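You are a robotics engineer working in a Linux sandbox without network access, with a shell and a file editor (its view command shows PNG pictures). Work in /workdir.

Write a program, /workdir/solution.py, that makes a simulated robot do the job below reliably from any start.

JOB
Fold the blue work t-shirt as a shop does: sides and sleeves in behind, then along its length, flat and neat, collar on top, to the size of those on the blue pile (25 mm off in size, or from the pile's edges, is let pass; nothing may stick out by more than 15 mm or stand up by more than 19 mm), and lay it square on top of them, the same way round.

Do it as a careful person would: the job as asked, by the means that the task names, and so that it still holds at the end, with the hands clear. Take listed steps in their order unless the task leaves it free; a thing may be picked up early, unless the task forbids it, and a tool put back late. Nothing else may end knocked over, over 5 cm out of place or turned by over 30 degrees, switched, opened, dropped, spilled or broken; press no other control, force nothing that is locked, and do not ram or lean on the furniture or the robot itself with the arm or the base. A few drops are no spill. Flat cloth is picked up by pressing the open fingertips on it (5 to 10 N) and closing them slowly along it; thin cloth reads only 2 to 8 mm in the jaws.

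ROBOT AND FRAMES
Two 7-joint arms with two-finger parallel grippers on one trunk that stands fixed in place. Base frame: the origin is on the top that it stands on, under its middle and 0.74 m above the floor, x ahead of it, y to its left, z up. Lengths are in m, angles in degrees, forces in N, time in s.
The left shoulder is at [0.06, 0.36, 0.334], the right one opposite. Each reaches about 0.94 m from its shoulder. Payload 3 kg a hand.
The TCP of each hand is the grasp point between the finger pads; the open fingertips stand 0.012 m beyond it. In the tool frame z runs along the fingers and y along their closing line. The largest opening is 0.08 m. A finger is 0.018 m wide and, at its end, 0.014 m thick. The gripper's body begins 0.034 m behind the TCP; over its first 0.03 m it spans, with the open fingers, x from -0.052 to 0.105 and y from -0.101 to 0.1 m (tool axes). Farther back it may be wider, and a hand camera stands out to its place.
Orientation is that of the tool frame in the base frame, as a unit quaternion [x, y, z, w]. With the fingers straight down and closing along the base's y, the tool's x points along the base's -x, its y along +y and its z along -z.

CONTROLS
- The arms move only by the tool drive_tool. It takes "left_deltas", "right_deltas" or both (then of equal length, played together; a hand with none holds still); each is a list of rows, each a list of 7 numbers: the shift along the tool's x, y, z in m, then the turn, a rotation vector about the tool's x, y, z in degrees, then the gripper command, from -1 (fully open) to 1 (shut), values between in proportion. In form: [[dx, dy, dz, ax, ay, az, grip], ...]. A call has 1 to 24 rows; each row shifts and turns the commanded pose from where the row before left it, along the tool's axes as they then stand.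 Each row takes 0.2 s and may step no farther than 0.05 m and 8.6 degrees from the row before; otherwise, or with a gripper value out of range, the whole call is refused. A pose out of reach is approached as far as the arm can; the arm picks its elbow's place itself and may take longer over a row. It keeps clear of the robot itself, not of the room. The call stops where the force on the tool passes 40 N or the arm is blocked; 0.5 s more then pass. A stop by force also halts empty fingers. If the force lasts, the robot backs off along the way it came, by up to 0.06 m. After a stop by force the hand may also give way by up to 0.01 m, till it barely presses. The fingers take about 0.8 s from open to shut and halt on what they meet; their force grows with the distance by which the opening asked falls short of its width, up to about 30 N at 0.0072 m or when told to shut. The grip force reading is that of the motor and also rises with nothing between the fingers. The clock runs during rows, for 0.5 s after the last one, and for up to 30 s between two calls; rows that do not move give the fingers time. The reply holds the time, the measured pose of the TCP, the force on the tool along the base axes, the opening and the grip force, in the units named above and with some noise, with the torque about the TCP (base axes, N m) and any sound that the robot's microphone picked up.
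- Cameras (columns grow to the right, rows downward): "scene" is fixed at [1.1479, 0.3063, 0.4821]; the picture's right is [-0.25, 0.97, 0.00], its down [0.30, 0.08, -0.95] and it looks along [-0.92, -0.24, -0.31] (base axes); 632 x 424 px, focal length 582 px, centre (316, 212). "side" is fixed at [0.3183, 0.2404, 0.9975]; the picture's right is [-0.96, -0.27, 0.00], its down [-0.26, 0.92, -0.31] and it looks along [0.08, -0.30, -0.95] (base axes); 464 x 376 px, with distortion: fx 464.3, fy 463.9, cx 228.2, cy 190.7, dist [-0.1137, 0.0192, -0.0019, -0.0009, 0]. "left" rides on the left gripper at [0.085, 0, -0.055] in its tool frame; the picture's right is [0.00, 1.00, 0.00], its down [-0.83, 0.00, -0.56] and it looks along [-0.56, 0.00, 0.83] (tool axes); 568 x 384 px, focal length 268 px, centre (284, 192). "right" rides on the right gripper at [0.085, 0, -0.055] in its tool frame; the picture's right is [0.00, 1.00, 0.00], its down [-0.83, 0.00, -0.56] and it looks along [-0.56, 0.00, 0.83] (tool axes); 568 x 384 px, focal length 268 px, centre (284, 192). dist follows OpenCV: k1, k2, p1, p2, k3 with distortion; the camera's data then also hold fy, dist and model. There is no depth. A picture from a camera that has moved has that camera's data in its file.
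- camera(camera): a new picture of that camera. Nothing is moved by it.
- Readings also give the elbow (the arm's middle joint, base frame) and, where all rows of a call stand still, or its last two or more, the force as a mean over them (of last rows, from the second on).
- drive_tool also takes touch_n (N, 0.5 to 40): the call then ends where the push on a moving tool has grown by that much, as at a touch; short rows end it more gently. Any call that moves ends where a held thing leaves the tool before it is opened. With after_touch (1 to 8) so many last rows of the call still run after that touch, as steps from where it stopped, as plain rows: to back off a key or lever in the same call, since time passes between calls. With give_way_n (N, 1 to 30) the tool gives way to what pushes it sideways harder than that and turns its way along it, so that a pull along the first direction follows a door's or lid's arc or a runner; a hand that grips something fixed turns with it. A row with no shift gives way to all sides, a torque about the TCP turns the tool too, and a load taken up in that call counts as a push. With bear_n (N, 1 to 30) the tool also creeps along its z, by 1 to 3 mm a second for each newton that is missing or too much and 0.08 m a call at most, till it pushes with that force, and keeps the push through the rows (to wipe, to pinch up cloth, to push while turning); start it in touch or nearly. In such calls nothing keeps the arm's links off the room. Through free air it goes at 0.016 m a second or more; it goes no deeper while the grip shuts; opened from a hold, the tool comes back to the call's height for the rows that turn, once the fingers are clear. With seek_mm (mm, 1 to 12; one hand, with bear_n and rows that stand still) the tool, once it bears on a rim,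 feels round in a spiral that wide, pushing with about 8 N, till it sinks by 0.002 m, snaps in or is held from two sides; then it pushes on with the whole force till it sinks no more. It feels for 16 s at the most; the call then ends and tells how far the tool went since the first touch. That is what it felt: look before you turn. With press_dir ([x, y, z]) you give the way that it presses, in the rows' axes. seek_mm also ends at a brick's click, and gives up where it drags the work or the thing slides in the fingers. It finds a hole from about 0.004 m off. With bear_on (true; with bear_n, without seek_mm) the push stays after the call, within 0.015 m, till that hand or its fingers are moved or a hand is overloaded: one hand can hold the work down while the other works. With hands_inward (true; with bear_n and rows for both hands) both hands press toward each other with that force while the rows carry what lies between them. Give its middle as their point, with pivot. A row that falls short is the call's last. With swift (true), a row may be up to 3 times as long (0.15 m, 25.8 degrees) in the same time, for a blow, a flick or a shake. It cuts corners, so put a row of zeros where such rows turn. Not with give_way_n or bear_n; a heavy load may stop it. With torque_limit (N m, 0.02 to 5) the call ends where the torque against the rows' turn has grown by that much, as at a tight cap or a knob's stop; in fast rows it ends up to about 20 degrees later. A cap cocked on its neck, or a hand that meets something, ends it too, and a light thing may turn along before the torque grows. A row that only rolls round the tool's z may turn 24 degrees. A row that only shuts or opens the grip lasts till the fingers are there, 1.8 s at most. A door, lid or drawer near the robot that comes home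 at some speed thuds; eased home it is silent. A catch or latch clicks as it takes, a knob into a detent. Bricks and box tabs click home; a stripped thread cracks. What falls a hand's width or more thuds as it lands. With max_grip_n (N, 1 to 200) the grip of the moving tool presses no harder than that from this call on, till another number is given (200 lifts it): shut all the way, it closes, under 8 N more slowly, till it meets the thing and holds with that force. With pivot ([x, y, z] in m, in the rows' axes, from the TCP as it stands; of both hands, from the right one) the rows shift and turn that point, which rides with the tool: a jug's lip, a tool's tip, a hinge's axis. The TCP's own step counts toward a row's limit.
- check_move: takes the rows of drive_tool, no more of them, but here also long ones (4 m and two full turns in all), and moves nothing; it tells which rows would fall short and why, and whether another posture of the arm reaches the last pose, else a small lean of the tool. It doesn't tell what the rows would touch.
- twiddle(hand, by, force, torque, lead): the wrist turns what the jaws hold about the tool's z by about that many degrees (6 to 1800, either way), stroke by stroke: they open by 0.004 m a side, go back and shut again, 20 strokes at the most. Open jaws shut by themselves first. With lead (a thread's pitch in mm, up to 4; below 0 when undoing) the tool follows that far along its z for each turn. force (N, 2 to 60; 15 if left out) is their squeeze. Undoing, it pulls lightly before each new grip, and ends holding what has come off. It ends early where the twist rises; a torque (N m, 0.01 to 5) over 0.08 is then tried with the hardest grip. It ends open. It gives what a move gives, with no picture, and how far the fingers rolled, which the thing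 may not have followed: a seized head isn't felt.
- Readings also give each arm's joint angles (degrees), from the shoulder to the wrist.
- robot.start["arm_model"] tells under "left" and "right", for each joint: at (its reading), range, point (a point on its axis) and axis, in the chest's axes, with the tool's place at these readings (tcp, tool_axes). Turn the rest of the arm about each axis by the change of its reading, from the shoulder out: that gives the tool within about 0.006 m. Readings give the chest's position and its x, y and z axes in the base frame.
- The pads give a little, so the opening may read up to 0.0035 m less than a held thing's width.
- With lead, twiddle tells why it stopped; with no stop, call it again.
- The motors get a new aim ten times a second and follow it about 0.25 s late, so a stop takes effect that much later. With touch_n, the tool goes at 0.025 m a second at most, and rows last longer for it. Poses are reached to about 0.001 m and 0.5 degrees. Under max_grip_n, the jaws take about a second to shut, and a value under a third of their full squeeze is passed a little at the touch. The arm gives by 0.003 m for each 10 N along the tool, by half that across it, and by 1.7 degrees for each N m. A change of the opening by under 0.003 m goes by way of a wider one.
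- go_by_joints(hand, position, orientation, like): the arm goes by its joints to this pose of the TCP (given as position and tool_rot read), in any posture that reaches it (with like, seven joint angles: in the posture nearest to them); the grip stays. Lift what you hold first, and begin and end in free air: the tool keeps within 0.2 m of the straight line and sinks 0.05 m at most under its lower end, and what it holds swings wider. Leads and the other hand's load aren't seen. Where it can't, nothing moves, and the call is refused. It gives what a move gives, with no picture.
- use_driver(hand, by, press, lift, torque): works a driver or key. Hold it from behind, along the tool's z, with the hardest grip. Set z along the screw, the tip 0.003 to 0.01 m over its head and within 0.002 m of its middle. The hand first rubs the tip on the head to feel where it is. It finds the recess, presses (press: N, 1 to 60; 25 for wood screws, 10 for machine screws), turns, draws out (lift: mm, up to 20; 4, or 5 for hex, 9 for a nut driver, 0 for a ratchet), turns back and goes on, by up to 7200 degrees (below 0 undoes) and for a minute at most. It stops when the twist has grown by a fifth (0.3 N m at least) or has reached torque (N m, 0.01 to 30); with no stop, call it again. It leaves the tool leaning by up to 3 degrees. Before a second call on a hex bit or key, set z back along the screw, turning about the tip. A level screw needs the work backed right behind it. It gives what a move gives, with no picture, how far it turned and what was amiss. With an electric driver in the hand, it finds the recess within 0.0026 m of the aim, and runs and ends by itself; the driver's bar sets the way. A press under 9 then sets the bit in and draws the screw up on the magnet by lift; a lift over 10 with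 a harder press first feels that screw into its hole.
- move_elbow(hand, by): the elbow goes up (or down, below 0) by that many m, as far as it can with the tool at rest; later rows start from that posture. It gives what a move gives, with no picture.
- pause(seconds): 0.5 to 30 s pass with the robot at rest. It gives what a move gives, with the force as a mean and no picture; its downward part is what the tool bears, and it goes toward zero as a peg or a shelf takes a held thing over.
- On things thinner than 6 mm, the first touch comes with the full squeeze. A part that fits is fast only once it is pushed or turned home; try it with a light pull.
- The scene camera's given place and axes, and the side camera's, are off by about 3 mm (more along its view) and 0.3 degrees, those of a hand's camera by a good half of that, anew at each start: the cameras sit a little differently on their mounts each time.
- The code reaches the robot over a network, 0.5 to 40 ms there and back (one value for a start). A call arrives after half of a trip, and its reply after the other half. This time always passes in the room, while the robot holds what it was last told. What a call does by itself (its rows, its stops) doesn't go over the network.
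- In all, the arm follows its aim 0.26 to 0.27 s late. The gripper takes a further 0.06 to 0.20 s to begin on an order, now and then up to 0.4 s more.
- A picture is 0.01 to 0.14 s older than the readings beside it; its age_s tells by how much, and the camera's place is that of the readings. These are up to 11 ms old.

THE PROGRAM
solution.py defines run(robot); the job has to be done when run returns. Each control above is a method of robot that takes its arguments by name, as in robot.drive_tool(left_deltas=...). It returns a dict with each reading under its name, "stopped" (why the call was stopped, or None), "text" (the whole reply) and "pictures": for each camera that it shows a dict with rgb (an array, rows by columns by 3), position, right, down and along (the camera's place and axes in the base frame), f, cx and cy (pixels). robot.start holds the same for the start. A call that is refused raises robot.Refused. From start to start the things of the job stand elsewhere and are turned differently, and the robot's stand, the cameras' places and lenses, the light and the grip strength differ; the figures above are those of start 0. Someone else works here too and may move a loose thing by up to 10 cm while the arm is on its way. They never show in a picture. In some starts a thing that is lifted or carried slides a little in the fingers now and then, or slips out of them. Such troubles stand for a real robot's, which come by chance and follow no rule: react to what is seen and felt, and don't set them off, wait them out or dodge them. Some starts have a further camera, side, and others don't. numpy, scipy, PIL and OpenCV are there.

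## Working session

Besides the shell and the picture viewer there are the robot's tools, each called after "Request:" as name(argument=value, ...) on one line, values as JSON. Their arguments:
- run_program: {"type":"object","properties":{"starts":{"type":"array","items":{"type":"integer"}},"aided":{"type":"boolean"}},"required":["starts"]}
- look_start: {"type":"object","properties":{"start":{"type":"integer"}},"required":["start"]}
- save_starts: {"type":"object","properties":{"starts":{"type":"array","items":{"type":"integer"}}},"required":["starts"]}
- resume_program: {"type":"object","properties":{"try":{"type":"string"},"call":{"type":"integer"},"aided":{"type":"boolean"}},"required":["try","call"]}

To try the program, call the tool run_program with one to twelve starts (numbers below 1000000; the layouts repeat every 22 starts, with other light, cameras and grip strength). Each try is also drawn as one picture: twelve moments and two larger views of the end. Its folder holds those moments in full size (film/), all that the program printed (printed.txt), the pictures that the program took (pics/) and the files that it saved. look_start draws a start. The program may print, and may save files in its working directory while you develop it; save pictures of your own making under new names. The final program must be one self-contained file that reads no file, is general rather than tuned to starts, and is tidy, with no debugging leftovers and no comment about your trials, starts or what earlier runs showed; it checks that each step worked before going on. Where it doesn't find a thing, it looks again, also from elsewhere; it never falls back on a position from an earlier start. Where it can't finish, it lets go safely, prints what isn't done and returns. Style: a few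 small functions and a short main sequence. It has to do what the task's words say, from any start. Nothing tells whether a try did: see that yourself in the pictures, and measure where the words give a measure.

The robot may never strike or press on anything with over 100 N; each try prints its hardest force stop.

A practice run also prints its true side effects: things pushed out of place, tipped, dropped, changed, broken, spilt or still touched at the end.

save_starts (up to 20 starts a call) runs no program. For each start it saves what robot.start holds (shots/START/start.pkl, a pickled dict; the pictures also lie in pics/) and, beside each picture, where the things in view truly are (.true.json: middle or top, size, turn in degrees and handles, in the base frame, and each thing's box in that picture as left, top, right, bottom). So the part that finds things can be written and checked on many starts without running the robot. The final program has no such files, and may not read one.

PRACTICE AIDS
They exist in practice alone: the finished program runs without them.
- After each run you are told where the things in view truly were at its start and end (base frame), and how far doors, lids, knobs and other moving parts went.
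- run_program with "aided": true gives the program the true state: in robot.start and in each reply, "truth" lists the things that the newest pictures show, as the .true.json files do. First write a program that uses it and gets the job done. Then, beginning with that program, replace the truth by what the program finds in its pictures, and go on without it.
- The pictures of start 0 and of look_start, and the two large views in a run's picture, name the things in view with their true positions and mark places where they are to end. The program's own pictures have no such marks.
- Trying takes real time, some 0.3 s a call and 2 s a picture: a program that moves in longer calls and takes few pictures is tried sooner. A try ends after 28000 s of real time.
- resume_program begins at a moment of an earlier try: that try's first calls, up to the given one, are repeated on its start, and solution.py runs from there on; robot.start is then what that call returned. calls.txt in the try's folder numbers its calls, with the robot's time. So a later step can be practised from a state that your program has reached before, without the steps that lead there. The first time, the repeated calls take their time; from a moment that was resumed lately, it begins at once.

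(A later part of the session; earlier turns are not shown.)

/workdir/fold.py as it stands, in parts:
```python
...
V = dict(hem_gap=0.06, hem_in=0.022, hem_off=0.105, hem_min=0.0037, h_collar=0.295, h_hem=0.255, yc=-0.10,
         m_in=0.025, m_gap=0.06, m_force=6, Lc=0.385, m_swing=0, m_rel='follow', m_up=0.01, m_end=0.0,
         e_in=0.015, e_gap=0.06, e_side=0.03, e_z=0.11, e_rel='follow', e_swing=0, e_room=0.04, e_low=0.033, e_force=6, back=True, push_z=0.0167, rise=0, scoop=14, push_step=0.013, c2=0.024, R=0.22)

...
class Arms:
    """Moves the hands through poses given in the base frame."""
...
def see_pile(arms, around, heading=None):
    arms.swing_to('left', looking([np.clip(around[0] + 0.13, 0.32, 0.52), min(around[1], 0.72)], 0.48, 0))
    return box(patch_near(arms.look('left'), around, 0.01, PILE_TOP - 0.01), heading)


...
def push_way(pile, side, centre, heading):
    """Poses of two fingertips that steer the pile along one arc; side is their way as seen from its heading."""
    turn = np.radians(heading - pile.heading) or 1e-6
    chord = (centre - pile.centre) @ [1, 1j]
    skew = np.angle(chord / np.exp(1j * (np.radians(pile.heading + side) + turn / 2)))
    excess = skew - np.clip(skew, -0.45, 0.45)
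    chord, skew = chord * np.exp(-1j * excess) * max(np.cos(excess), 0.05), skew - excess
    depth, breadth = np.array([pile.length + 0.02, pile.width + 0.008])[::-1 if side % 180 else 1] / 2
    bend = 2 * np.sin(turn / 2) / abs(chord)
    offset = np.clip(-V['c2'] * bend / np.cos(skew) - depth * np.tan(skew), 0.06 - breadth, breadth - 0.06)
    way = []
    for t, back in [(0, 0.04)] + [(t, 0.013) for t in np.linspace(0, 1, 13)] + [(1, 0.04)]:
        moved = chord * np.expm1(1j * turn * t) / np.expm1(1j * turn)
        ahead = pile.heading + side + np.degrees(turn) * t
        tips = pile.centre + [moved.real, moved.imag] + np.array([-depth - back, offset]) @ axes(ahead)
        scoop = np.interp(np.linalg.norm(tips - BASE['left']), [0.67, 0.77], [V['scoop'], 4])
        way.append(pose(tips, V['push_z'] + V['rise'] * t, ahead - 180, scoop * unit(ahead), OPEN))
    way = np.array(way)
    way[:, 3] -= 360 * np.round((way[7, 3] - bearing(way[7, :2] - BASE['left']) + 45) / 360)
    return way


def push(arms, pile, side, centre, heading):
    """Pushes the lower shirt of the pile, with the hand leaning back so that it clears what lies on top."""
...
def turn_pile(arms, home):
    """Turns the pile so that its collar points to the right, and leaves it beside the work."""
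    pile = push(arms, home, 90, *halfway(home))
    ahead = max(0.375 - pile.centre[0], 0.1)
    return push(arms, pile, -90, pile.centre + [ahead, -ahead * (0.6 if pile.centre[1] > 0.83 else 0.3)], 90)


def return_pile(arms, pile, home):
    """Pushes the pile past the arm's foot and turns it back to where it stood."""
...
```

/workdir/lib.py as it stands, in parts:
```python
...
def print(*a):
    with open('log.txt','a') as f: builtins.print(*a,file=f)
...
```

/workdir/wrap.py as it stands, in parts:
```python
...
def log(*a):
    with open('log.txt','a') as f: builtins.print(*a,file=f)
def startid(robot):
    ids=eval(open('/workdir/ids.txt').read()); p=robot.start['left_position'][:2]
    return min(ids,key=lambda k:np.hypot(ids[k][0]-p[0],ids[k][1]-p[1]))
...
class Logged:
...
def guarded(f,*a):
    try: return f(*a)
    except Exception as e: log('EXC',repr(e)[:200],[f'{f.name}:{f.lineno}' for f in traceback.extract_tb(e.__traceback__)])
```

```bash
cd /workdir; ls runs/023_start0 runs/023_start0/* | head -30; cat runs/023_start0/log.txt
```

```text
runs/023_start0/calls.txt
runs/023_start0/film.png
runs/023_start0/log.txt
runs/023_start0/printed.txt
runs/023_start0/solution.py

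runs/023_start0:
calls.txt
film.png
log.txt
printed.txt
solution.py
{'hem_gap': 0.06, 'hem_in': 0.022, 'm_in': 0.02, 'm_gap': 0.06, 'e_gap': 0.06, 'e_in': 0.015, 'back': True}
[1 2s 2.3] see_pile:281 J l[0.41,0.65,0.48] F w80.1 q[-25,0,-6,96,-18,113,-34]
  pic 0 left see_pile:282
    box [0.308 0.598] 6.679 0.352 0.276
    GOAL 90 [0.187 0.8  ] 55
[3 6s 5.0] push:318 J l[0.412,0.427,0.15] F w80.1 q[-11,-10,2,162,-28,30,-67]
[4 8s 6.7] push:319  l[0.411,0.426,0.017] F w80.1 q[-8,19,-7,154,-65,13,-33]
[5 15s 10.5] push:320  l[0.421,0.627,0.016] F w80.1 q[-31,26,-7,141,-42,16,-55]
[6 22s 14.2] push:320  l[0.385,0.763,0.018] F w80.1 q[-44,31,-6,129,-27,24,-58]
[7 24s 15.7] push:321  l[0.383,0.762,0.15] F w80.1 q[-45,12,-3,133,-21,38,-67]
[8 26s 18.1] see_pile:281 J l[0.32,0.72,0.48] F w80.1 q[-39,-6,-4,104,-24,107,-44]
  pic 1 left see_pile:282
    box [0.189 0.795] 55.018 0.353 0.277
    GOAL -90 [0.375 0.74 ] 90
[10 29s 20.8] push:318 J l[-0.004,0.837,0.15] F w80.1 q[-97,10,-3,134,14,47,34]
[11 32s 22.8] push:319  l[-0.004,0.836,0.016] F w80.1 q[-99,29,0,131,19,31,28]
[12 37s 25.9] push:320  l[0.112,0.725,0.017] F w80.1 q[-95,20,14,153,46,13,37]
[13 44s 29.0] push:320  l[0.192,0.663,0.018] F w80.1 q[-101,24,40,156,83,-2,32]
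[14 46s 30.6] push:321  l[0.191,0.661,0.149] F w80.1 q[-96,-19,33,169,50,30,72]
[15 49s 34.3] see_pile:281 J l[0.505,0.72,0.48] F w80.1 q[-31,26,0,60,-20,122,-38]
  pic 2 left see_pile:282
    box [0.363 0.748] 92.734 0.353 0.277
[17 54s 37.5] slide_out:358 J l[0.5,0.42,0.251] F w80.1 q[-8,-11,0,144,0,47,-38]
[18 55s 39.2] slide_out:359 J r[0.419,0.05,0.45] F w79.9 q[38,14,2,83,22,109,43]
  pic 3 right slide_out:361 (0.058, [[0.481, 0.238, 0.016], [0.287, 0.332, 0.004], [0.063, -0.04, 0.002], [0.367, -0.182, 0.018]]) ([0.364, 0.748, 0.029], -177.0) ([0.37, 0.733, 0.009], -180.0)
    find_collar [0.128 0.191] -34.5 0.002
[20 80s 42.5] slide_out:375  l[0.368,0.16,0.032] F w0.0 q[13,17,12,158,-34,7,69] r[0.15,-0.057,0.035] F w0.1 q[62,12,5,167,-26,1,56]
[21 132s 43.7] slide_out:377  l[0.369,0.16,0.025] F[0,-1,4] w0.0 q[15,18,10,157,-35,6,70]
[22 197s 45.5] slide_out:377  r[0.15,-0.057,0.016] F w0.1 q[72,18,-5,165,-28,-3,59]
[23 295s 47.9] slide_out:378  l[0.476,0.086,0.026] F[-1,1,2] w0.0 q[12,29,17,134,-26,19,63] r[0.256,-0.131,0.016] F[0,2,4] w0.1 q[50,18,-10,167,-38,-5,43]
[24 338s 51.0] slide_out:379  l[0.552,0.341,0.159] F w49.5 q[-17,7,18,139,-4,34,15] r[0.399,0.049,0.36] F w49.9 q[20,12,24,99,18,94,42]
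  pic 4 right slide_out:361 (0.058, [[0.588, 0.161, 0.012], [0.392, 0.259, 0.005], [0.162, -0.098, 0.001], [0.314, -0.265, 0.01]])
    find_collar [0.23  0.119] -34.0 0.002
[26 343s 54.5] spread:388 J l[0.394,0.216,0.13] F w49.5 q[51,-7,-30,163,-9,24,-94]
[27 346s 57.4] spread:389  l[0.356,0.216,0.036] F w49.5 q[41,13,-6,164,36,3,-125] r[0.19,-0.016,0.036] F w49.9 q[44,17,17,158,-36,8,40]
[28 363s 58.5] spread:391  l[0.355,0.216,0.016] F w49.5 q[36,19,0,162,43,0,-130] r[0.19,-0.017,0.017] F w49.9 q[50,21,10,156,-41,5,44]
[29 518s 64.7] spread:391  l[0.356,0.215,0.015] F[-1,2,6] w3.4 q[35,19,2,162,43,0,-131] r[0.19,-0.016,0.015] F[0,0,6] w4.6 q[51,21,9,155,-42,5,45]
[30 638s 69.8] spread:399  l[0.178,0.022,0.688] F w3.4 q[35,-25,22,87,10,116,69] r[0.463,0.073,0.687] F w4.3 q[30,1,6,76,36,85,-152]
[31 651s 70.8] spread:401  l[0.178,0.022,0.688] F w3.4 q[35,-25,22,87,10,116,69] r[0.463,0.073,0.687] F w4.3 q[30,0,6,76,36,85,-152]
[32 705s 73.7] spread:402  l[0.232,-0.279,0.339] F w3.4 q[37,11,39,115,-8,32,90] r[0.512,-0.23,0.339] F w3.9 q[17,-14,-3,133,5,60,-178]
[33 733s 75.0] spread:403  l[0.232,-0.279,0.339] F w49.7 q[37,11,39,115,-8,32,90]
[34 788s 78.2] spread:404  l[0.472,0.119,0.4] F w59.6 q[15,6,9,100,13,105,24] r[0.532,-0.361,0.221] F w4.1 q[10,-4,-10,141,-1,42,-180]
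  pic 5 left take_hem:410 (0.223, [[0.597, -0.364, 0.004], [0.531, 0.104, 0.012], [0.114, 0.011, 0.009], [0.238, -0.341, 0.005]])
[36 829s 80.7] take_hem:415  l[0.425,0.08,0.036] F w59.6 q[28,23,8,143,-12,14,57]
[37 847s 81.9] take_hem:417  l[0.425,0.08,0.017] F w59.6 q[29,26,6,142,-13,12,58]
[38 929s 88.0] take_hem:417  l[0.426,0.079,0.016] F[-1,-1,6] w4.0 q[29,26,6,142,-14,12,58]
[39 979s 91.4] fold_sides:436  l[0.501,0.203,0.537] F w4.0 q[10,-12,8,100,3,96,18] r[0.502,-0.398,0.54] F w4.1 q[9,-16,-11,104,-4,97,-182]
[40 999s 93.3] fold_sides:437  l[0.502,0.215,0.539] F[0,-6,-1] w4.1 q[9,-13,7,101,3,96,16] r[0.501,-0.415,0.539] F[0,6,-2] w3.5 q[8,-16,-12,104,-3,97,-184]
[41 1035s 96.2] fold_sides:439  l[0.216,0.215,0.255] F[0,-6,0] w4.3 q[16,-27,10,158,21,92,16] r[0.214,-0.416,0.296] F[0,6,-2] w3.5 q[4,-38,-14,158,-11,105,-181]
[42 1086s 99.3] fold_sides:440  l[0.464,0.215,0.021] F[0,-6,0] w4.1 q[16,23,3,148,-7,10,25] r[0.504,-0.412,0.024] F[-1,6,3] w3.5 q[0,24,-5,145,9,12,-194]
[43 1123s 101.4] fold_sides:441  l[0.465,0.266,0.02] F w12.2 q[9,22,3,150,-8,8,19] r[0.505,-0.464,0.022] F w11.5 q[-15,25,1,143,-3,12,-191]
[44 1137s 104.8] fold_sides:442  l[0.46,-0.058,0.421] F w60.1 q[20,23,23,76,15,107,45] r[0.551,-0.4,0.2] F w60.0 q[-12,2,8,138,0,40,-184]
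  pic 6 left fold_length:474 (0.032, [[0.552, -0.367, 0.004], [0.465, 0.266, 0.005], [0.238, 0.19, 0.002], [0.234, -0.373, 0.011]])
[46 1140s 106.1] fold_length:474  l[0.46,0.04,0.421] F w60.1 q[13,11,20,91,15,107,35]
  pic 7 scene fold_length:474 (0.032, '')
  pic 8 left fold_length:474 (0.032, [[0.552, -0.367, 0.004], [0.465, 0.266, 0.005], [0.238, 0.19, 0.002], [0.234, -0.373, 0.011]])
    box [ 0.356 -0.084] 96.181 0.664 0.319
[49 1144s 110.4] fold_length:481 J l[0.249,-0.041,0.15] F w60.1 q[48,2,17,148,-1,30,-114]
[50 1147s 113.7] fold_length:482  l[0.248,-0.04,0.039] F w60.1 q[52,21,10,146,-15,14,-104] r[0.485,-0.016,0.041] F w60.0 q[17,33,20,123,-14,31,-133]
  pic 9 scene fold_length:482 (0.032, '')
[52 1159s 114.8] fold_length:483  l[0.249,-0.041,0.021] F w60.1 q[53,24,8,145,-17,11,-103] r[0.486,-0.017,0.021] F w60.0 q[18,36,18,122,-16,29,-132]
  pic 10 scene fold_length:483 (0.032, '')
[54 1260s 121.0] fold_length:483  l[0.248,-0.042,0.016] F[0,0,5] w4.0 q[54,25,8,145,-18,10,-102] r[0.486,-0.016,0.016] F[0,-1,4] w4.2 q[19,36,18,122,-17,28,-131]
  pic 11 scene fold_length:483 (0.039, '')
[56 1318s 123.9] fold_length:487  l[0.251,-0.322,0.286] F w3.9 q[40,24,36,107,6,28,-115] r[0.488,-0.297,0.288] F w4.4 q[-13,-5,20,128,4,77,-175]
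  pic 12 scene fold_length:487 (0.293, '')
[58 1373s 127.0] fold_length:488  l[0.248,-0.054,0.037] F w3.7 q[50,22,13,144,-18,15,-101] r[0.487,-0.026,0.036] F w4.4 q[15,33,20,124,-17,30,-132]
  pic 13 scene fold_length:488 (0.062, '')
[60 1389s 128.4] let_go:457  l[0.249,-0.035,0.036] F w35.8 q[48,21,12,147,-19,13,-102] r[0.487,-0.009,0.036] F w36.6 q[17,34,21,122,-17,31,-130]
  pic 14 scene let_go:457 (0.062, '')
[62 1404s 129.9] let_go:458  l[0.25,-0.023,0.096] F w35.8 q[42,9,20,151,-10,21,-109] r[0.486,0.004,0.097] F w36.6 q[15,27,25,122,-13,37,-132]
  pic 15 scene let_go:458 (0.062, '')
[64 1408s 133.1] fold_length:491  l[0.269,-0.173,0.38] F w79.9 q[41,-2,36,118,-37,61,-85] r[0.62,-0.481,0.177] F w60.2 q[-24,17,12,122,-5,43,-188]
  pic 16 scene fold_length:491 (0.062, '')
  pic 17 left see_packet:468 (0.062, [[0.543, -0.348, 0.004], [0.509, -0.011, 0.01], [0.22, -0.049, 0.017], [0.191, -0.352, 0.012]])
[67 1411s 134.4] see_packet:468  l[0.269,-0.074,0.38] F w79.9 q[44,-21,27,137,-29,54,-93]
  pic 18 left see_packet:468 (0.062, [[0.543, -0.348, 0.004], [0.509, -0.011, 0.01], [0.22, -0.049, 0.017], [0.191, -0.352, 0.012]])
    box [ 0.355 -0.204] 90.308 0.391 0.362
[69 1414s 137.4] see_pile:281 J l[0.493,0.721,0.48] F w79.9 q[-31,23,-1,65,-20,120,-38]
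  pic 19 left see_pile:282
    box [0.364 0.749] 92.41 0.352 0.277
    GOAL 180 [0.355 0.218] 90
[71 1417s 139.8] push:318 J l[0.362,0.975,0.15] F w79.9 q[-66,42,1,81,6,68,24]
[72 1418s 141.6] push:319  l[0.364,0.975,0.016] F w79.9 q[-65,56,0,79,7,57,23]
[73 1424s 145.8] push:320  l[0.366,0.767,0.028] F[0,-1,3] w79.8 q[-58,31,4,125,10,36,28]
    ! stopped in row 19 (left hand): the force on the tool passed its limit at 40 N (the readings are from after the stop); the commande
[74 1426s 147.5] push:320  l[0.369,0.729,0.031] F[0,0,3] w79.8 q[-56,27,4,132,12,32,29]
    ! stopped in row 6 (left hand): the force on the tool passed its limit at 40 N (the readings are from after the stop); the commanded
[75 1428s 148.8] push:320  l[0.369,0.712,0.032] F[0,-1,5] w79.9 q[-55,25,5,135,12,30,30]
    ! stopped in row 4 (left hand): the force on the tool passed its limit at 40 N (the readings are from after the stop); the commanded
[76 1431s 150.2] push:320  l[0.37,0.69,0.033] F[-1,-1,7] w79.9 q[-53,24,5,138,13,28,31]
    ! stopped in row 5 (left hand): the force on the tool passed its limit at 41 N (the readings are from after the stop); the commanded
[77 1433s 151.4] push:320  l[0.37,0.678,0.034] F w79.9 q[-54,23,6,140,14,28,30]
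    ! stopped in row 4 (left hand): the force on the tool passed its limit at 40 N (the readings are from after the stop); the commanded
[78 1436s 152.7] push:320  l[0.37,0.66,0.034] F[-2,-2,7] w79.8 q[-52,22,7,142,15,26,31]
    ! stopped in row 5 (left hand): the force on the tool passed its limit at 40 N (the readings are from after the stop); the commanded
[79 1438s 154.1] push:320  l[0.37,0.638,0.034] F[-1,-1,2] w79.9 q[-51,20,8,145,16,25,31]
    ! stopped in row 5 (left hand): the force on the tool passed its limit at 40 N (the readings are from after the stop); the commanded
EXC Trouble('stopped in row 5 (left hand): the force on the tool passed its limit at 40 N (the readings are from after the stop); the commanded pose is now the measured one') ['guarded:49', 'job:23', 'run:531', 'lay_on_pile:499', 'push:320', 'one:166', 'go:160']
```

View /workdir/runs/023_start0/film.png

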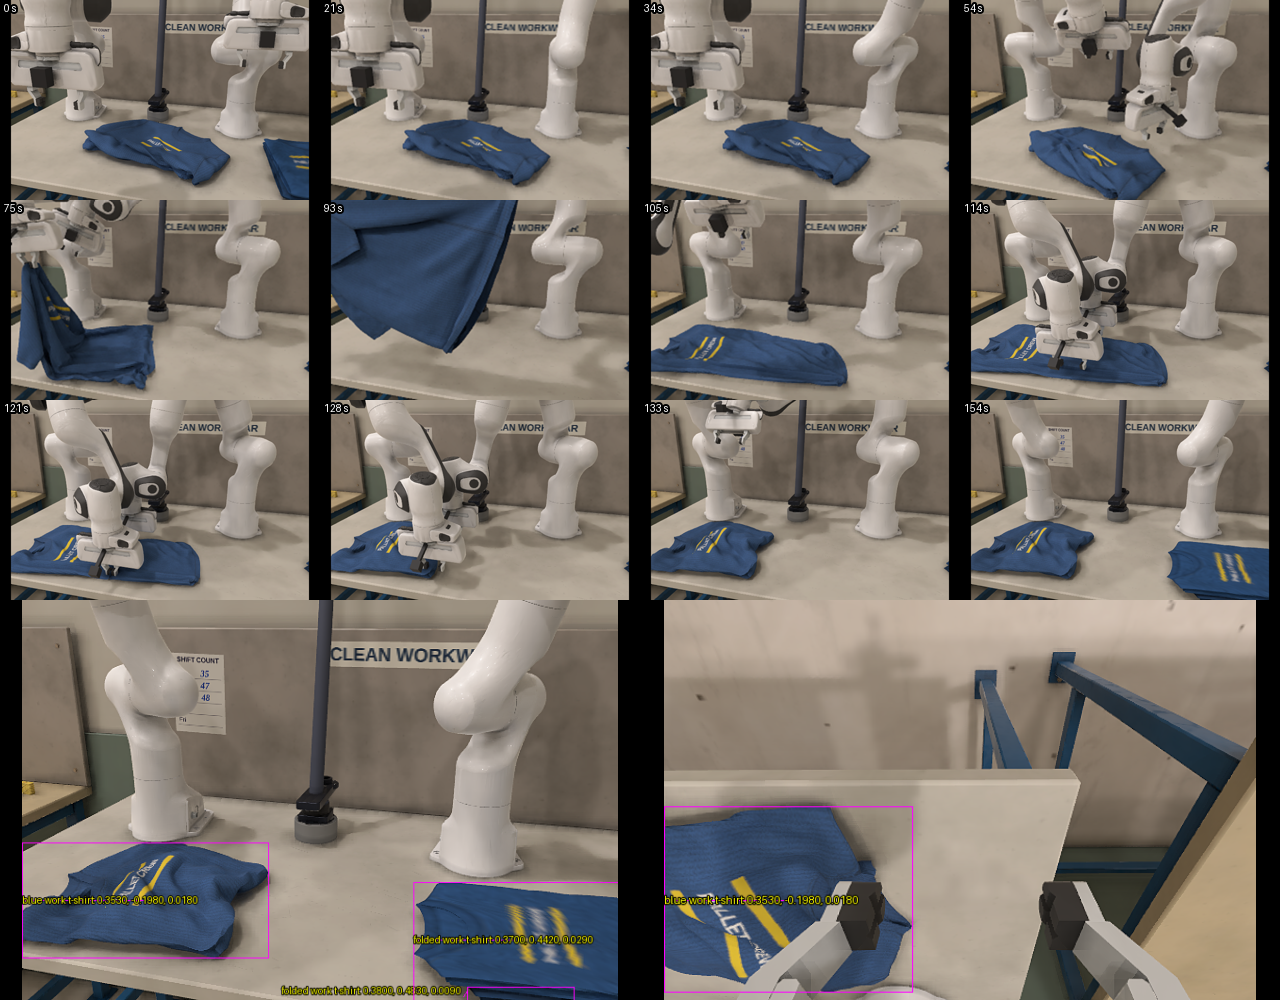

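```bash
cd /workdir; ls runs | cut -d_ -f1 | sort | uniq -c | tr '\n' ';'; echo; wc -l exp1*.py stages*.py; cat stages3.py | head -150
```

```text
      1 004;      1 005;      3 006;      1 007;      8 008;     12 009;      2 010;     12 011;      8 012;      9 013;      5 014;      6 015;     12 016;     10 017;     12 018;     12 019;     12 020;     12 021;     12 022;     12 023;     12 999;
   11 exp10.py
   22 exp12.py
   17 exp13.py
   22 exp14.py
   11 exp15.py
   12 exp16.py
   27 exp17.py
   84 stages.py
  115 stages2.py
  112 stages3.py
  433 total
from stages2 import Rig2,Abort,stereo,rect,release,P3,seq,tilt,LOOK,shirt,pinch
from lib import *
from see import *
def pose(p,z,yaw,*leans):
    R=ori(yaw)
    for a,d in leans: R=tilt(a,d)*R
    return P3(p,z),R
def s_slide(g,V):
    g.settle('left',[0.5,0.38,0.25],ori(-30)); g.settle('right',[0.42,0.05,0.45],LOOK)
    for k in range(3):
        m=shirt(g,'right'); o,a,e=find_collar(m); print('collar',o,a,e); A=axes(a)
        if g.dry and k: sh=np.round(d*A[0]/RES).astype(int); return np.roll(m,sh,(0,1)),o+sh*RES,a
        def clear(d,r): return np.linalg.norm(o+np.array([0.045+d,0.135])@A-BASE['left'])>r
        if clear(0,0.30): return m,o,a
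        d=next(d for d in np.arange(0,0.3,0.005) if clear(d,0.325)); print('slide',d)
        loc={'left':np.array([0.215,0.11]),'right':np.array([0.16,-0.19])}
        def at(h,z): return (P3(o+loc[h]@A,z),ori(a+45 if h=='left' else a+70),1)
        g.go(**{h:[at(h,0.14),at(h,0.032)] for h in HANDS}); g.log('over')
        if not g.dry:
            for h in HANDS: g.drive({h:[[0,0,0.005,0,0,0,1]]*5},touch_n=2)
        paths=g.plan({h:(g.pos(h)+P3(d*A[0],0),) for h in HANDS},step=0.018)
        paths={h:[(g.pos(h),g.rot(h),1)]+p for h,p in paths.items()}
        g.follow(paths,bear_n=3); g.log('slid')
        g.go(left=[(g.pos('left')+[0,0,0.08],),([0.55,0.34,0.16],None,G(V['w']))],right=[(g.pos('right')+[0,0,0.08],),([0.40,0.05,0.36],LOOK,G(V['w']))])
def s_shoulders(g,V,m,o,a):
    A=axes(a); S={'left':V['sl'],'right':-V['sr']}
    P={h:edge_along(m,o+np.array([0.033,s])@A,A[0])+V['inset']*A[0] for h,s in S.items()}; print(P)
    K={'left':1,'right':-1}; op=G(V['w'])
    g.settle('left',*pose(P['left']+[0.04,0],0.13,a-90),V['q1'])
    g.go(**{h:[(*pose(P[h]+[0.03,0],0.1,a-90*K[h]),op),(P3(P[h],0.035),)] for h in HANDS})
    pinch(g,HANDS)
    span=np.linalg.norm(P['left']-P['right']); c=(P['left']+P['right'])/2
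    def both(c,z,a,ll=0,lr=0): return {h:pose(np.array(c)+K[h]*span/2*vec(a+90),z,a-90*K[h],(a,l)) for h,l in (('left',ll),('right',lr))}
    g.go(**seq(both(c+[0.05,-0.03],0.1,a),both([0.42,0.04],0.4,20,0,10),both([0.32,0.05],0.69,V['al'],0,40)),hold=2); g.log('hang'); g.cam('scene')
    u=vec(V['al']); c=np.array([0.32,0.05])
    g.go(**seq(both(c-0.07*u,0.6,V['al'],-10,35),both(c-0.31*u,0.34,V['al'],-25,5))); g.log('laid'); g.cam('scene')
    g.still(['left'],[G(0.05)]); p=g.pos('right')
    g.go(right=[(p+[0.02,-0.03,-0.02],),pose([0.53,-0.36],0.22,180)],left=[(g.pos('left')+[-0.01,0.04,0.09],),([0.47,0.12,0.40],LOOK,G(V['w']))]); g.log('let go')
    return c+(span/2)*vec(V['al']-90)
def s_hem(g,V,c):
    m=shirt(g,'left'); u=vec(V['al']); n=vec(V['al']-90)
    if g.dry: m=rect([0.35,-0.12],V['al'],0.45,0.36)
    if V.get('sweep'):
        C=outline(m); C=C[C[:,1]>0]; tip=C[np.argmax(C@n+2*C@u)]; p=tip-0.004*n-0.022*u; print('tip',tip)
        g.go(left=[(P3(p,0.1),ori(10),1),(P3(p,0.03),)]); g.go(step=0.01,left=(P3(p,0.0165),))
        g.go(step=0.02,bear_n=2,left=(P3(p+V['sweep']*n,0.0165),)); g.log('swept')
        g.go(left=[(g.pos('left')+[0,0,0.05],),([0.5,0.12,0.3],LOOK,G(V['w']))]); m2=shirt(g,'left'); m=m if g.dry else m2
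    for k in range(40):
        if edge_along(m,c+0.015*n,-u,0.15) is not None: break
        c=c-0.005*n
    p=edge_along(m,c,-u,0.15)-V['inset']*u; print('hem',p)
    g.go(left=[(P3(p,0.1),ori(V['al']-90)),(P3(p,0.035),)]); pinch(g,['left'])
def line(x,z,half,pitch=0,y=0): return {'left':pose([x,y+half],z,0,(180,pitch)),'right':pose([x,y-half],z,180,(180,pitch))}
def s_sides(g,V):
    half=min(0.28,np.linalg.norm(g.pos('left')-g.pos('right'))/2); ym=(g.pos('left')[1]+g.pos('right')[1])/2; yc=V['yc']
    g.go(**seq(line(0.52,0.22,half,0,ym),line(0.50,0.54,0.30,5,yc))); g.log('line up')
    g.drive({'left':[[0,0.005,0,0,0,0,1]]*10,'right':[[0,0.005,0,0,0,0,1]]*10},touch_n=V.get('T',4)); g.log('taut')
    half=(g.pos('left')[1]-g.pos('right')[1])/2; print('half',half)
    h=V.get('h',0.26); xb=V.get('xb',0.225); xf=V.get('xf',0.48)
    g.go(**seq(line(0.37,h+0.15,half,25,yc),line(xb,h,half,46,yc)),step=0.04); g.log('near')
    g.go(**seq(line(xb+0.12,0.15,half,22,yc),line(xf,0.022,half,0,yc)),step=0.035); g.log('down')
    release(g,V,V.get('rel','open'),{'left':[0,1],'right':[0,-1]},0.05)
    g.go(right=[(g.pos('right')+[0,-0.015,0.05],),pose([0.55,-0.36],0.2,180)+(G(V['w5']),)],left=[(g.pos('left')+[0,0.015,0.05],),([0.44,yc+0.06,0.42],LOOK,G(V['w5']))])
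    m=stereo(g,'left',0.008,(0.33,yc),(0,-0.12,0))
    return rect([0.34,yc-0.02],90,0.7,0.28) if g.dry else m
def pair(P):
    def at(dy,z,pitch=0,side=0,spread=0):
        k=np.clip((P[0][1]+dy-0.08)/0.2,0,1); n=np.clip((-0.03-P[0][1]-dy)/0.15,0,1)
        return {'right':pose(P[0]+[0,dy],z,180,(180,n*pitch-spread*(1-n)*(1-k)),(90,18*k)),'left':pose(P[1]+[0,dy],z,180,(180,max(n*pitch,12*k)+spread*(1-k)),(90,-10*k))}
    return at
def approach(g,at,spread):
    W=at(0,0.15,0,0,spread); g.settle('left',W['left'][0]+[0.12,0.1,0],W['left'][1]); g.settle('right',*W['right']); g.log('settled'); g.go(**seq(at(0,0.09,0,0,spread),at(0,0.04,0,0,spread)))
def survey(g,y):
    g.go(right=[(g.pos('right')+[0,-0.01,0.06],),([0.27,min(y+0.08,0.1),0.16],),([0.32,min(y-0.0,0.0)+0.05,0.36],ori(180,20),G(0.05))],left=[(g.pos('left')+[0,0.015,0.06],),([0.6,y+0.22,0.15],),([0.68,max(y+0.33,0.4),0.2],None,G(0.05))]); g.log('survey')
    return stereo(g,'right',0.015,(0.33,y),(0,-0.11,0))
def s_roll(g,V,m):
    c,a,L,W=box(m,90); A=axes(a); print('strip',c,a,L,W); Lc=0.37; sp=10*(V['in5']>0.035)
    def fold(f,first=True):
        P=[edge_along(m,f+k*W/2*A[1],-k*A[1])-k*V['in5']*A[1] for k in (1,-1)]; at=pair(P); print('M',P)
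        if first: approach(g,at,sp)
        else: g.go(**seq(at(0,0.08,0,0,sp),at(0,0.04,0,0,sp)))
        pinch(g,HANDS,z=0.02,force=V.get('f5',6)); return at
    if V['mode']=='hinge':
        Lh=L-Lc-0.02; H=V['H']; at=fold(c+(Lc-L/2)*A[0])
        ly=np.linspace(0,Lh,300); ly=ly[np.argmin(abs(ly+np.sqrt(H*H+2*H*0.6*ly)-Lh))]+1e-4; off=ly+0.6*ly*np.arccosh(1+H/(0.6*ly)); top=-min(H,0.28); end=top+Lh+off; print('lying',ly,'end',end)
        g.go(step=0.04,**seq(at(top,H+0.012,20+sp,0,sp))); g.log('top'); g.cam('scene')
        g.go(step=0.035,**seq(at(end-H*0.9-0.01,H*0.9,20,0,sp),at(end,0.035,15+sp/2,0,sp))); g.log('down')
    else:
        at=fold(c+(L/2-0.17)*A[0])
        g.go(step=0.04,**seq(at(-0.15,0.175,5,0,sp))); g.go(step=0.035,**seq(at(0,0.035,5,0,sp))); release(g,V,'open',None,0); g.go(**{h:(g.pos(h)+[0,0,0.05],None,G(V['w5'])) for h in HANDS}); g.cam('scene')
        at=fold(c+(Lc-L/2)*A[0],False); d=2*(L-Lc-0.17)
        g.go(step=0.035,**seq(at(0,0.06,5,0,sp),at(d-0.03,0.06,15,0,sp),at(d,0.035,15,0,sp))); g.log('down')
    release(g,V,V.get('rel5','open'),{h:[0,1] for h in HANDS},V['w5'])
    y=g.pos('left')[1]-0.18; m=survey(g,y)
    return rect([0.34,y],90,0.37,0.28) if g.dry else m
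def s_beta(g,V,m):
    c,a,L,W=box(m,90); A=axes(a); print('strip',c,a,L,W)
    P=[edge_along(m,c-(L/2-0.03)*A[0]+k*(W/2-V['in5'])*A[1],A[0])+0.018*A[0] for k in (1,-1)]; print(P); y=P[0][1]; sp=10*(V['in5']>0.035)
    def at(Y,z,pl=0,pr=0,sl=0,sr=0): return {'left':pose([P[0][0],Y+P[0][1]-y],z,180,(180,pl),(90,sl)),'right':pose([P[1][0],Y+P[1][1]-y],z,180,(180,pr),(90,sr))}
    W=at(y,0.15,0,10,-10,5); g.settle('right',W['right'][0]+[0.15,-0.12,0],W['right'][1]); g.settle('left',W['left'][0]+[0.02,0.08,0],W['left'][1]); g.go(**seq(at(y,0.09,0,10,-10,5),at(y,0.04,0,10,-10,5))); pinch(g,HANDS,z=0.02)
    g.go(**seq(at(-0.1,0.22,0,15,-25,15),at(-0.1,0.45,0,15,-25,25),at(-0.15,0.67,0,10,-35,30))); g.log('top'); g.cam('scene')
    g.go(step=0.04,**seq(at(0.15,0.35,25,20,-10,20))); g.log('mid'); g.cam('scene')
    g.go(step=0.035,**seq(at(-0.14,0.04,0,12,-10,5))); g.log('down'); release(g,V,'open',None,0)
    g.go(left=[(g.pos('left')+[0,-0.015,0.06],),([0.27,-0.15,0.2],None,G(0.05))],right=[(g.pos('right')+[0,-0.015,0.06],),([0.68,-0.4,0.2],None,G(0.05))])
    g.settle('left',np.array([0.46,0.06,0.38]),LOOK); stereo(g,'left',0.015,(0.33,0),(0,-0.11,0))
def s_drag(g,V,m):
    C=outline(m); x0,x1=np.percentile(C[C[:,1]>C[:,1].max()-0.1,0],[2,98]); y=C[:,1].max()-0.02
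    if y>0.25: return
    P=[edge_along(m,np.array([x,y]),np.array([0,-1.]))-[0,V.get('in6',0.012)] for x in (x0+0.025,x1-0.025)]; print('M',P)
    at=pair(P); g.go(**seq(at(0,0.15),at(0,0.045))); pinch(g,HANDS,z=0.025,wait=4); d=min(0.28,0.36-y)
    g.go(step=0.035,**seq(at(0.03,0.08,10,10),at(d-0.03,0.08,20,15),at(d,0.04,20,15))); g.log('dragged')
    release(g,V,V.get('rel6','open'),{h:[0,1] for h in HANDS},0.05); survey(g,g.pos('left')[1]-0.18)
```

View /workdir/runs/016_start0/film.png

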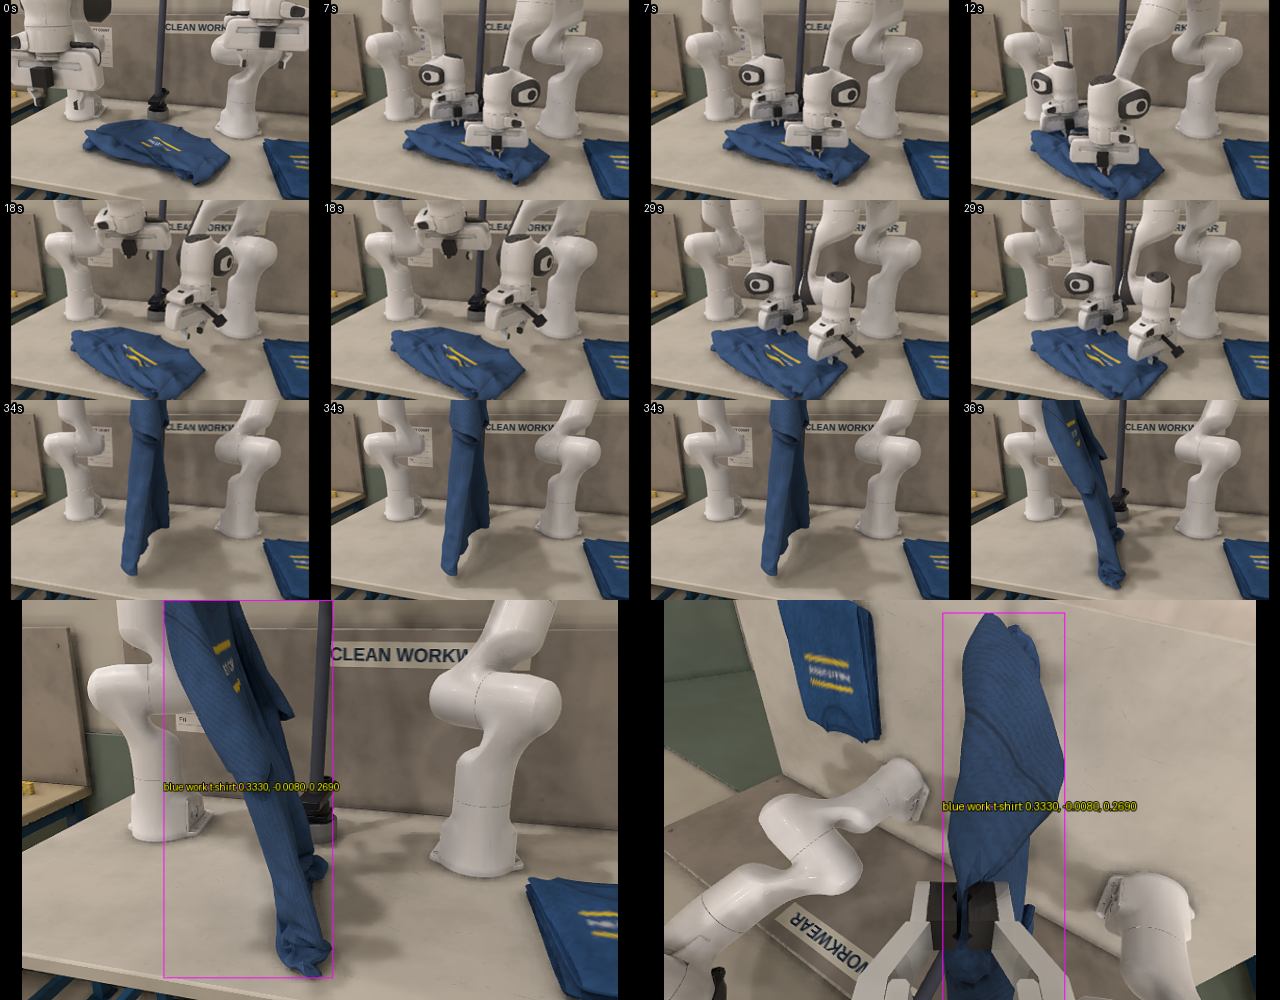

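```bash
cd /workdir; cat exp13.py exp14.py exp12.py | cut -c1-220; python3 - <<'E'
from PIL import Image
import glob
fs=sorted(glob.glob('runs/016_start*/film.png'))
W=Image.new('RGB',(1280*2//2+640,400*6//2*1+0))
W=Image.new('RGB',(1920,1200))
for i,f in enumerate(fs):
    im=Image.open(f).crop((0,600,1280,1000)).resize((640,200)); 
    im=Image.open(f).crop((0,600,1280,1000)).resize((960,300)) 
    if i<8: W.paste(im,((i%2)*960,(i//2)*300))
print(fs)
W.save('pics/s.png')
E
```

```text
import sys,traceback; sys.path.insert(0,'/workdir')
from stages3 import *
DRY=False
D=dict(w=0.05,inset=0.012,w5=0.06,in5=0.02,mode='hinge',yc=0.06,sl=0.15,sr=0.135,al=100,q1=55)
VAR={0:dict(H=0.30,yc=0.08),1:dict(H=0.30,yc=0.08,in5=0.04,w5=0.08,f5=9,rel='comb',rel5='press',rel6='comb',sweep=0.06),
     2:dict(H=0.25,rel='press',rel5='comb',sweep=0.06),3:dict(H=0.25,in5=0.04,w5=0.08,f5=9,rel='comb',rel6='press'),
     4:dict(H=0.20,yc=0.03,rel='comb',rel5='press',sweep=0.08),6:dict(H=0.20,yc=0.03,in5=0.034,rel='press',rel5='comb'),
     7:dict(H=0.15,yc=-0.03,rel='comb',rel5='comb',sweep=0.06),8:dict(H=0.15,yc=-0.03,in5=0.03,rel5='press'),
     9:dict(mode='track',yc=-0.03,rel='comb',sweep=0.06),10:dict(mode='track',yc=-0.03,in5=0.03,rel='press',rel5='comb'),
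     11:dict(mode='beta',in5=0.025,rel='comb',sweep=0.06),16:dict(mode='beta',in5=0.04,rel='press')}
def run(robot):
    g=Rig2(robot); g.dry=DRY; V={**D,**VAR[startid(robot)]}; print(V)
    try:
        s_hem(g,V,s_shoulders(g,V,*s_slide(g,V))); m=s_sides(g,V)
        if V['mode']=='beta': s_beta(g,V,m)
        else: s_drag(g,V,s_roll(g,V,m))
    except Exception: print(traceback.format_exc())
import sys,traceback; sys.path.insert(0,'/workdir')
from stages3 import *
VAR={0:dict(side=0,s=0.11,R=None,w=0,l=0,z=0.016),1:dict(side=90,s=0.15,R=None,w=0,l=0,z=0.016),2:dict(side=0,s=0.0,R=None,w=0.08,l=15,z=0.0165),3:dict(side=0,s=0.08,R=0.3,w=0.08,l=0,z=0.016),
     4:dict(side=90,s=0.12,R=0.15,w=0.08,l=0,z=0.016),6:dict(side=0,s=0.09,R=0.15,w=0.08,l=0,z=0.016),7:dict(side=0,s=0.05,R=None,w=0,l=-10,z=0.016),8:dict(side=90,s=0.12,R=0.3,w=0.08,l=15,z=0.0165),
     9:dict(side=90,s=0.12,R=0.2,w=0.08,l=28,z=0.016),10:dict(side=0,s=0.0,R=None,w=0.08,l=0,z=0.02),11:dict(side=0,s=0.0,R=None,w=0.08,l=20,z=0.018,bear=1.5),14:dict(side=90,s=0.12,R=0.2,w=0.08,l=-10,z=0.017)}
def pile(g):
    p=g.cam('left'); T=sorted(g.things('folded'),key=lambda t:-t['centre'][2]); print('pile',[(t['centre'],t['yaw']) for t in T]); return T
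def run(robot):
    g=Rig2(robot); V=VAR[startid(robot)]; print(V)
    try:
        g.settle('left',[0.36,0.65,0.42],LOOK); T=pile(g); c=np.array(T[-1]['centre'][:2]); a=T[-1]['yaw']-90
        half=0.186 if V['side']==0 else 0.143; sg=1 if V['side']==0 else -1
        b=a+V['side']; n=vec(b); t=vec(b+90)*sg; p=c+(half+0.012)*n+V['s']*t; z=V['z']
        def at(p,b,z): return (P3(p,z),ori(b,V['l']),G(V['w']) if V['w'] else 1)
        g.settle('left',*at(p+0.05*n,b,0.15)[:2]); g.go(left=[at(p+0.04*n,b,0.1),at(p+0.04*n,b,0.035)]); g.go(step=0.015,left=[at(p+0.04*n,b,z),at(p+0.02*n,b,z)]); g.log('down')
        for k in range(4):
            if V['R'] is None: W=[at(p-0.03*k*n,b,z),at(p-0.03*(k+1)*n,b,z)]
            else:
                o=c-V['R']*t; W=[at(o+(p-o)@axes(sg*d),b+sg*d,z) for d in np.linspace(10*k,10*k+10,3)]
            g.go(step=0.015,hold=0,left=W,**({'bear_n':V['bear']} if 'bear' in V else {})); g.log('pushed'); pile(g)
        g.go(left=[(g.pos('left')+P3(0.02*n,0.1),)]); g.settle('left',[0.36,0.65,0.42],LOOK); pile(g); g.cam('scene')
    except Exception: print(traceback.format_exc())
import sys,traceback; sys.path.insert(0,'/workdir')
from stages2 import *
DRY=True
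D=dict(w=0.05,inset=0.012,w5=0.06,in5=0.02,mode='hinge',beta=20,yc=-0.08,xl=0.48,sr=0.15)
VAR={0:dict(H=0.30,yc=-0.12),1:dict(H=0.30,yc=-0.12,in5=0.04,w5=0.08,f5=9,rel='comb',rel5='press',rel6='comb',sweep=0.06),
     2:dict(H=0.25,rel='press',rel5='comb',sweep=0.06),3:dict(H=0.25,in5=0.04,w5=0.08,f5=9,rel='comb',rel6='press'),
     4:dict(H=0.20,yc=-0.04,rel='comb',rel5='press',sweep=0.08),6:dict(H=0.20,yc=-0.04,in5=0.034,rel='press',rel5='comb'),
     7:dict(H=0.15,yc=0.02,rel='comb',rel5='comb',sweep=0.06),8:dict(H=0.15,yc=0.02,in5=0.03,rel5='press'),
     9:dict(mode='track',yc=0.04,rel='comb',sweep=0.06),10:dict(mode='track',yc=0.04,in5=0.03,rel='press',rel5='comb'),
     11:dict(mode='beta',in5=0.025,rel='comb',sweep=0.06),16:dict(mode='beta',in5=0.04,rel='press')}
def run(robot):
    g=Rig2(robot); g.dry=DRY; V={**D,**VAR[startid(robot)]}; print(V)
    try:
        if DRY:
            g.go(left=([0.38,0.5,0.42],LOOK,1),right=([0.42,0.05,0.45],LOOK,-1)); m=shirt(g,'right'); o,a,e=find_collar(m)
            A=axes(a); d=next(d for d in np.arange(0,0.3,0.005) if np.linalg.norm(o+np.array([0.045+d,0.135])@A-BASE['left'])>0.325)
            sh=np.round(d*A[0]/RES).astype(int); S=(np.roll(m,sh,(0,1)),o+sh*RES,a); g.go(left=([0.47,0.4,0.25],ori(30)))
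        else: S=stage_slide(g,V)
        stage_shoulders(g,V,*S); s_hem(g,V); m=s_sides(g,V)
        if V['mode']=='beta': s_beta(g,V,m)
        else: s_drag(g,V,s_roll(g,V,m))
    except Exception: print(traceback.format_exc())
['runs/016_start0/film.png', 'runs/016_start1/film.png', 'runs/016_start10/film.png', 'runs/016_start11/film.png', 'runs/016_start16/film.png', 'runs/016_start2/film.png', 'runs/016_start3/film.png', 'runs/016_start4/film.png', 'runs/016_start6/film.png', 'runs/016_start7/film.png', 'runs/016_start8/film.png', 'runs/016_start9/film.png']
```

View /workdir/pics/s.png

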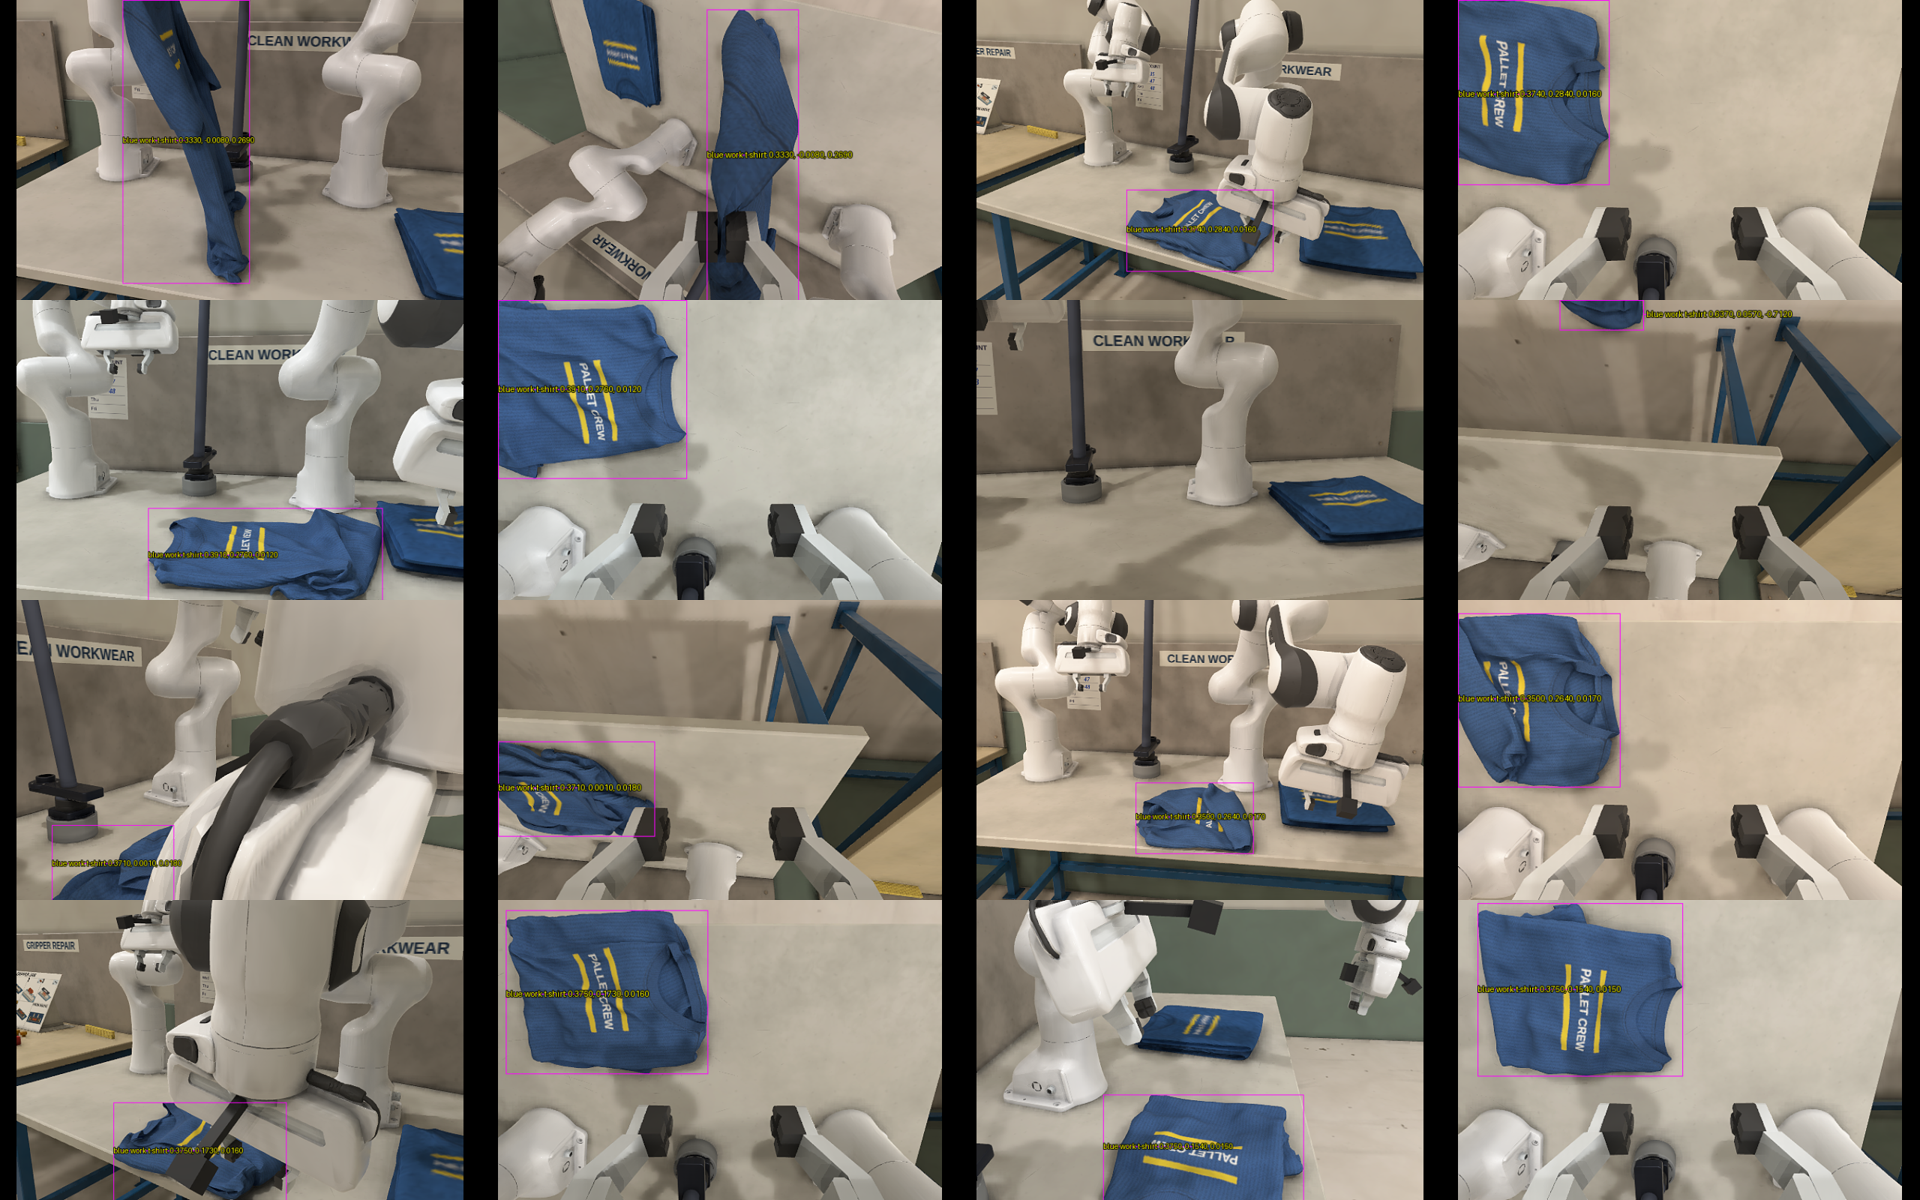

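```bash
cd /workdir; python3 - <<'E'
s=open('fold.py').read()
s=s.replace("[0.67, 0.77], [V['scoop'], 4])","[0.67, 0.77], [lean, min(lean, 4)])")
s=s.replace("    way = []\n    for t, back","    lean = V['scoop180'] if side == 180 else V['scoop0'] if side == 0 else V['scoop']\n    way = []\n    for t, back")
s=s.replace("scoop=14,","scoop=14, scoop180=0, scoop0=14,")
open('fold.py','w').write(s)
E
cat > exp18.py <<'E'
import sys; sys.path.insert(0,'/workdir')
from wrap import *
from fold import *
VAR={0:dict(scoop180=0,scoop0=14),1:dict(scoop180=0,scoop0=10),2:dict(scoop180=3,scoop0=14),3:dict(scoop180=3,scoop0=18),4:dict(scoop180=-4,scoop0=14),7:dict(scoop180=-4,scoop0=10),
11:dict(scoop180=0,scoop0=14,push_step=0.018),12:dict(scoop180=6,scoop0=14),13:dict(scoop180=6,scoop0=10),15:dict(scoop180=-8,scoop0=14),19:dict(scoop180=0,scoop0=18),21:dict(scoop180=-8,scoop0=6)}
def job(robot):
    V.update(VAR.get(startid(robot),{})); log(VAR.get(startid(robot)),time.time())
    arms=Arms(robot); home=pile=see_pile(arms,[0.28,0.65])
    pile=turn_pile(arms,pile)
    for _ in range(2):
        pile=push(arms,pile,180,[0.365,0.6],90)
        pile=push(arms,pile,0,[0.39,0.78],90)
    pile=return_pile(arms,pile,home)
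def run(robot): guarded(job,Logged(robot))
E
cp exp18.py solution.py
```

```text
(no output)
```

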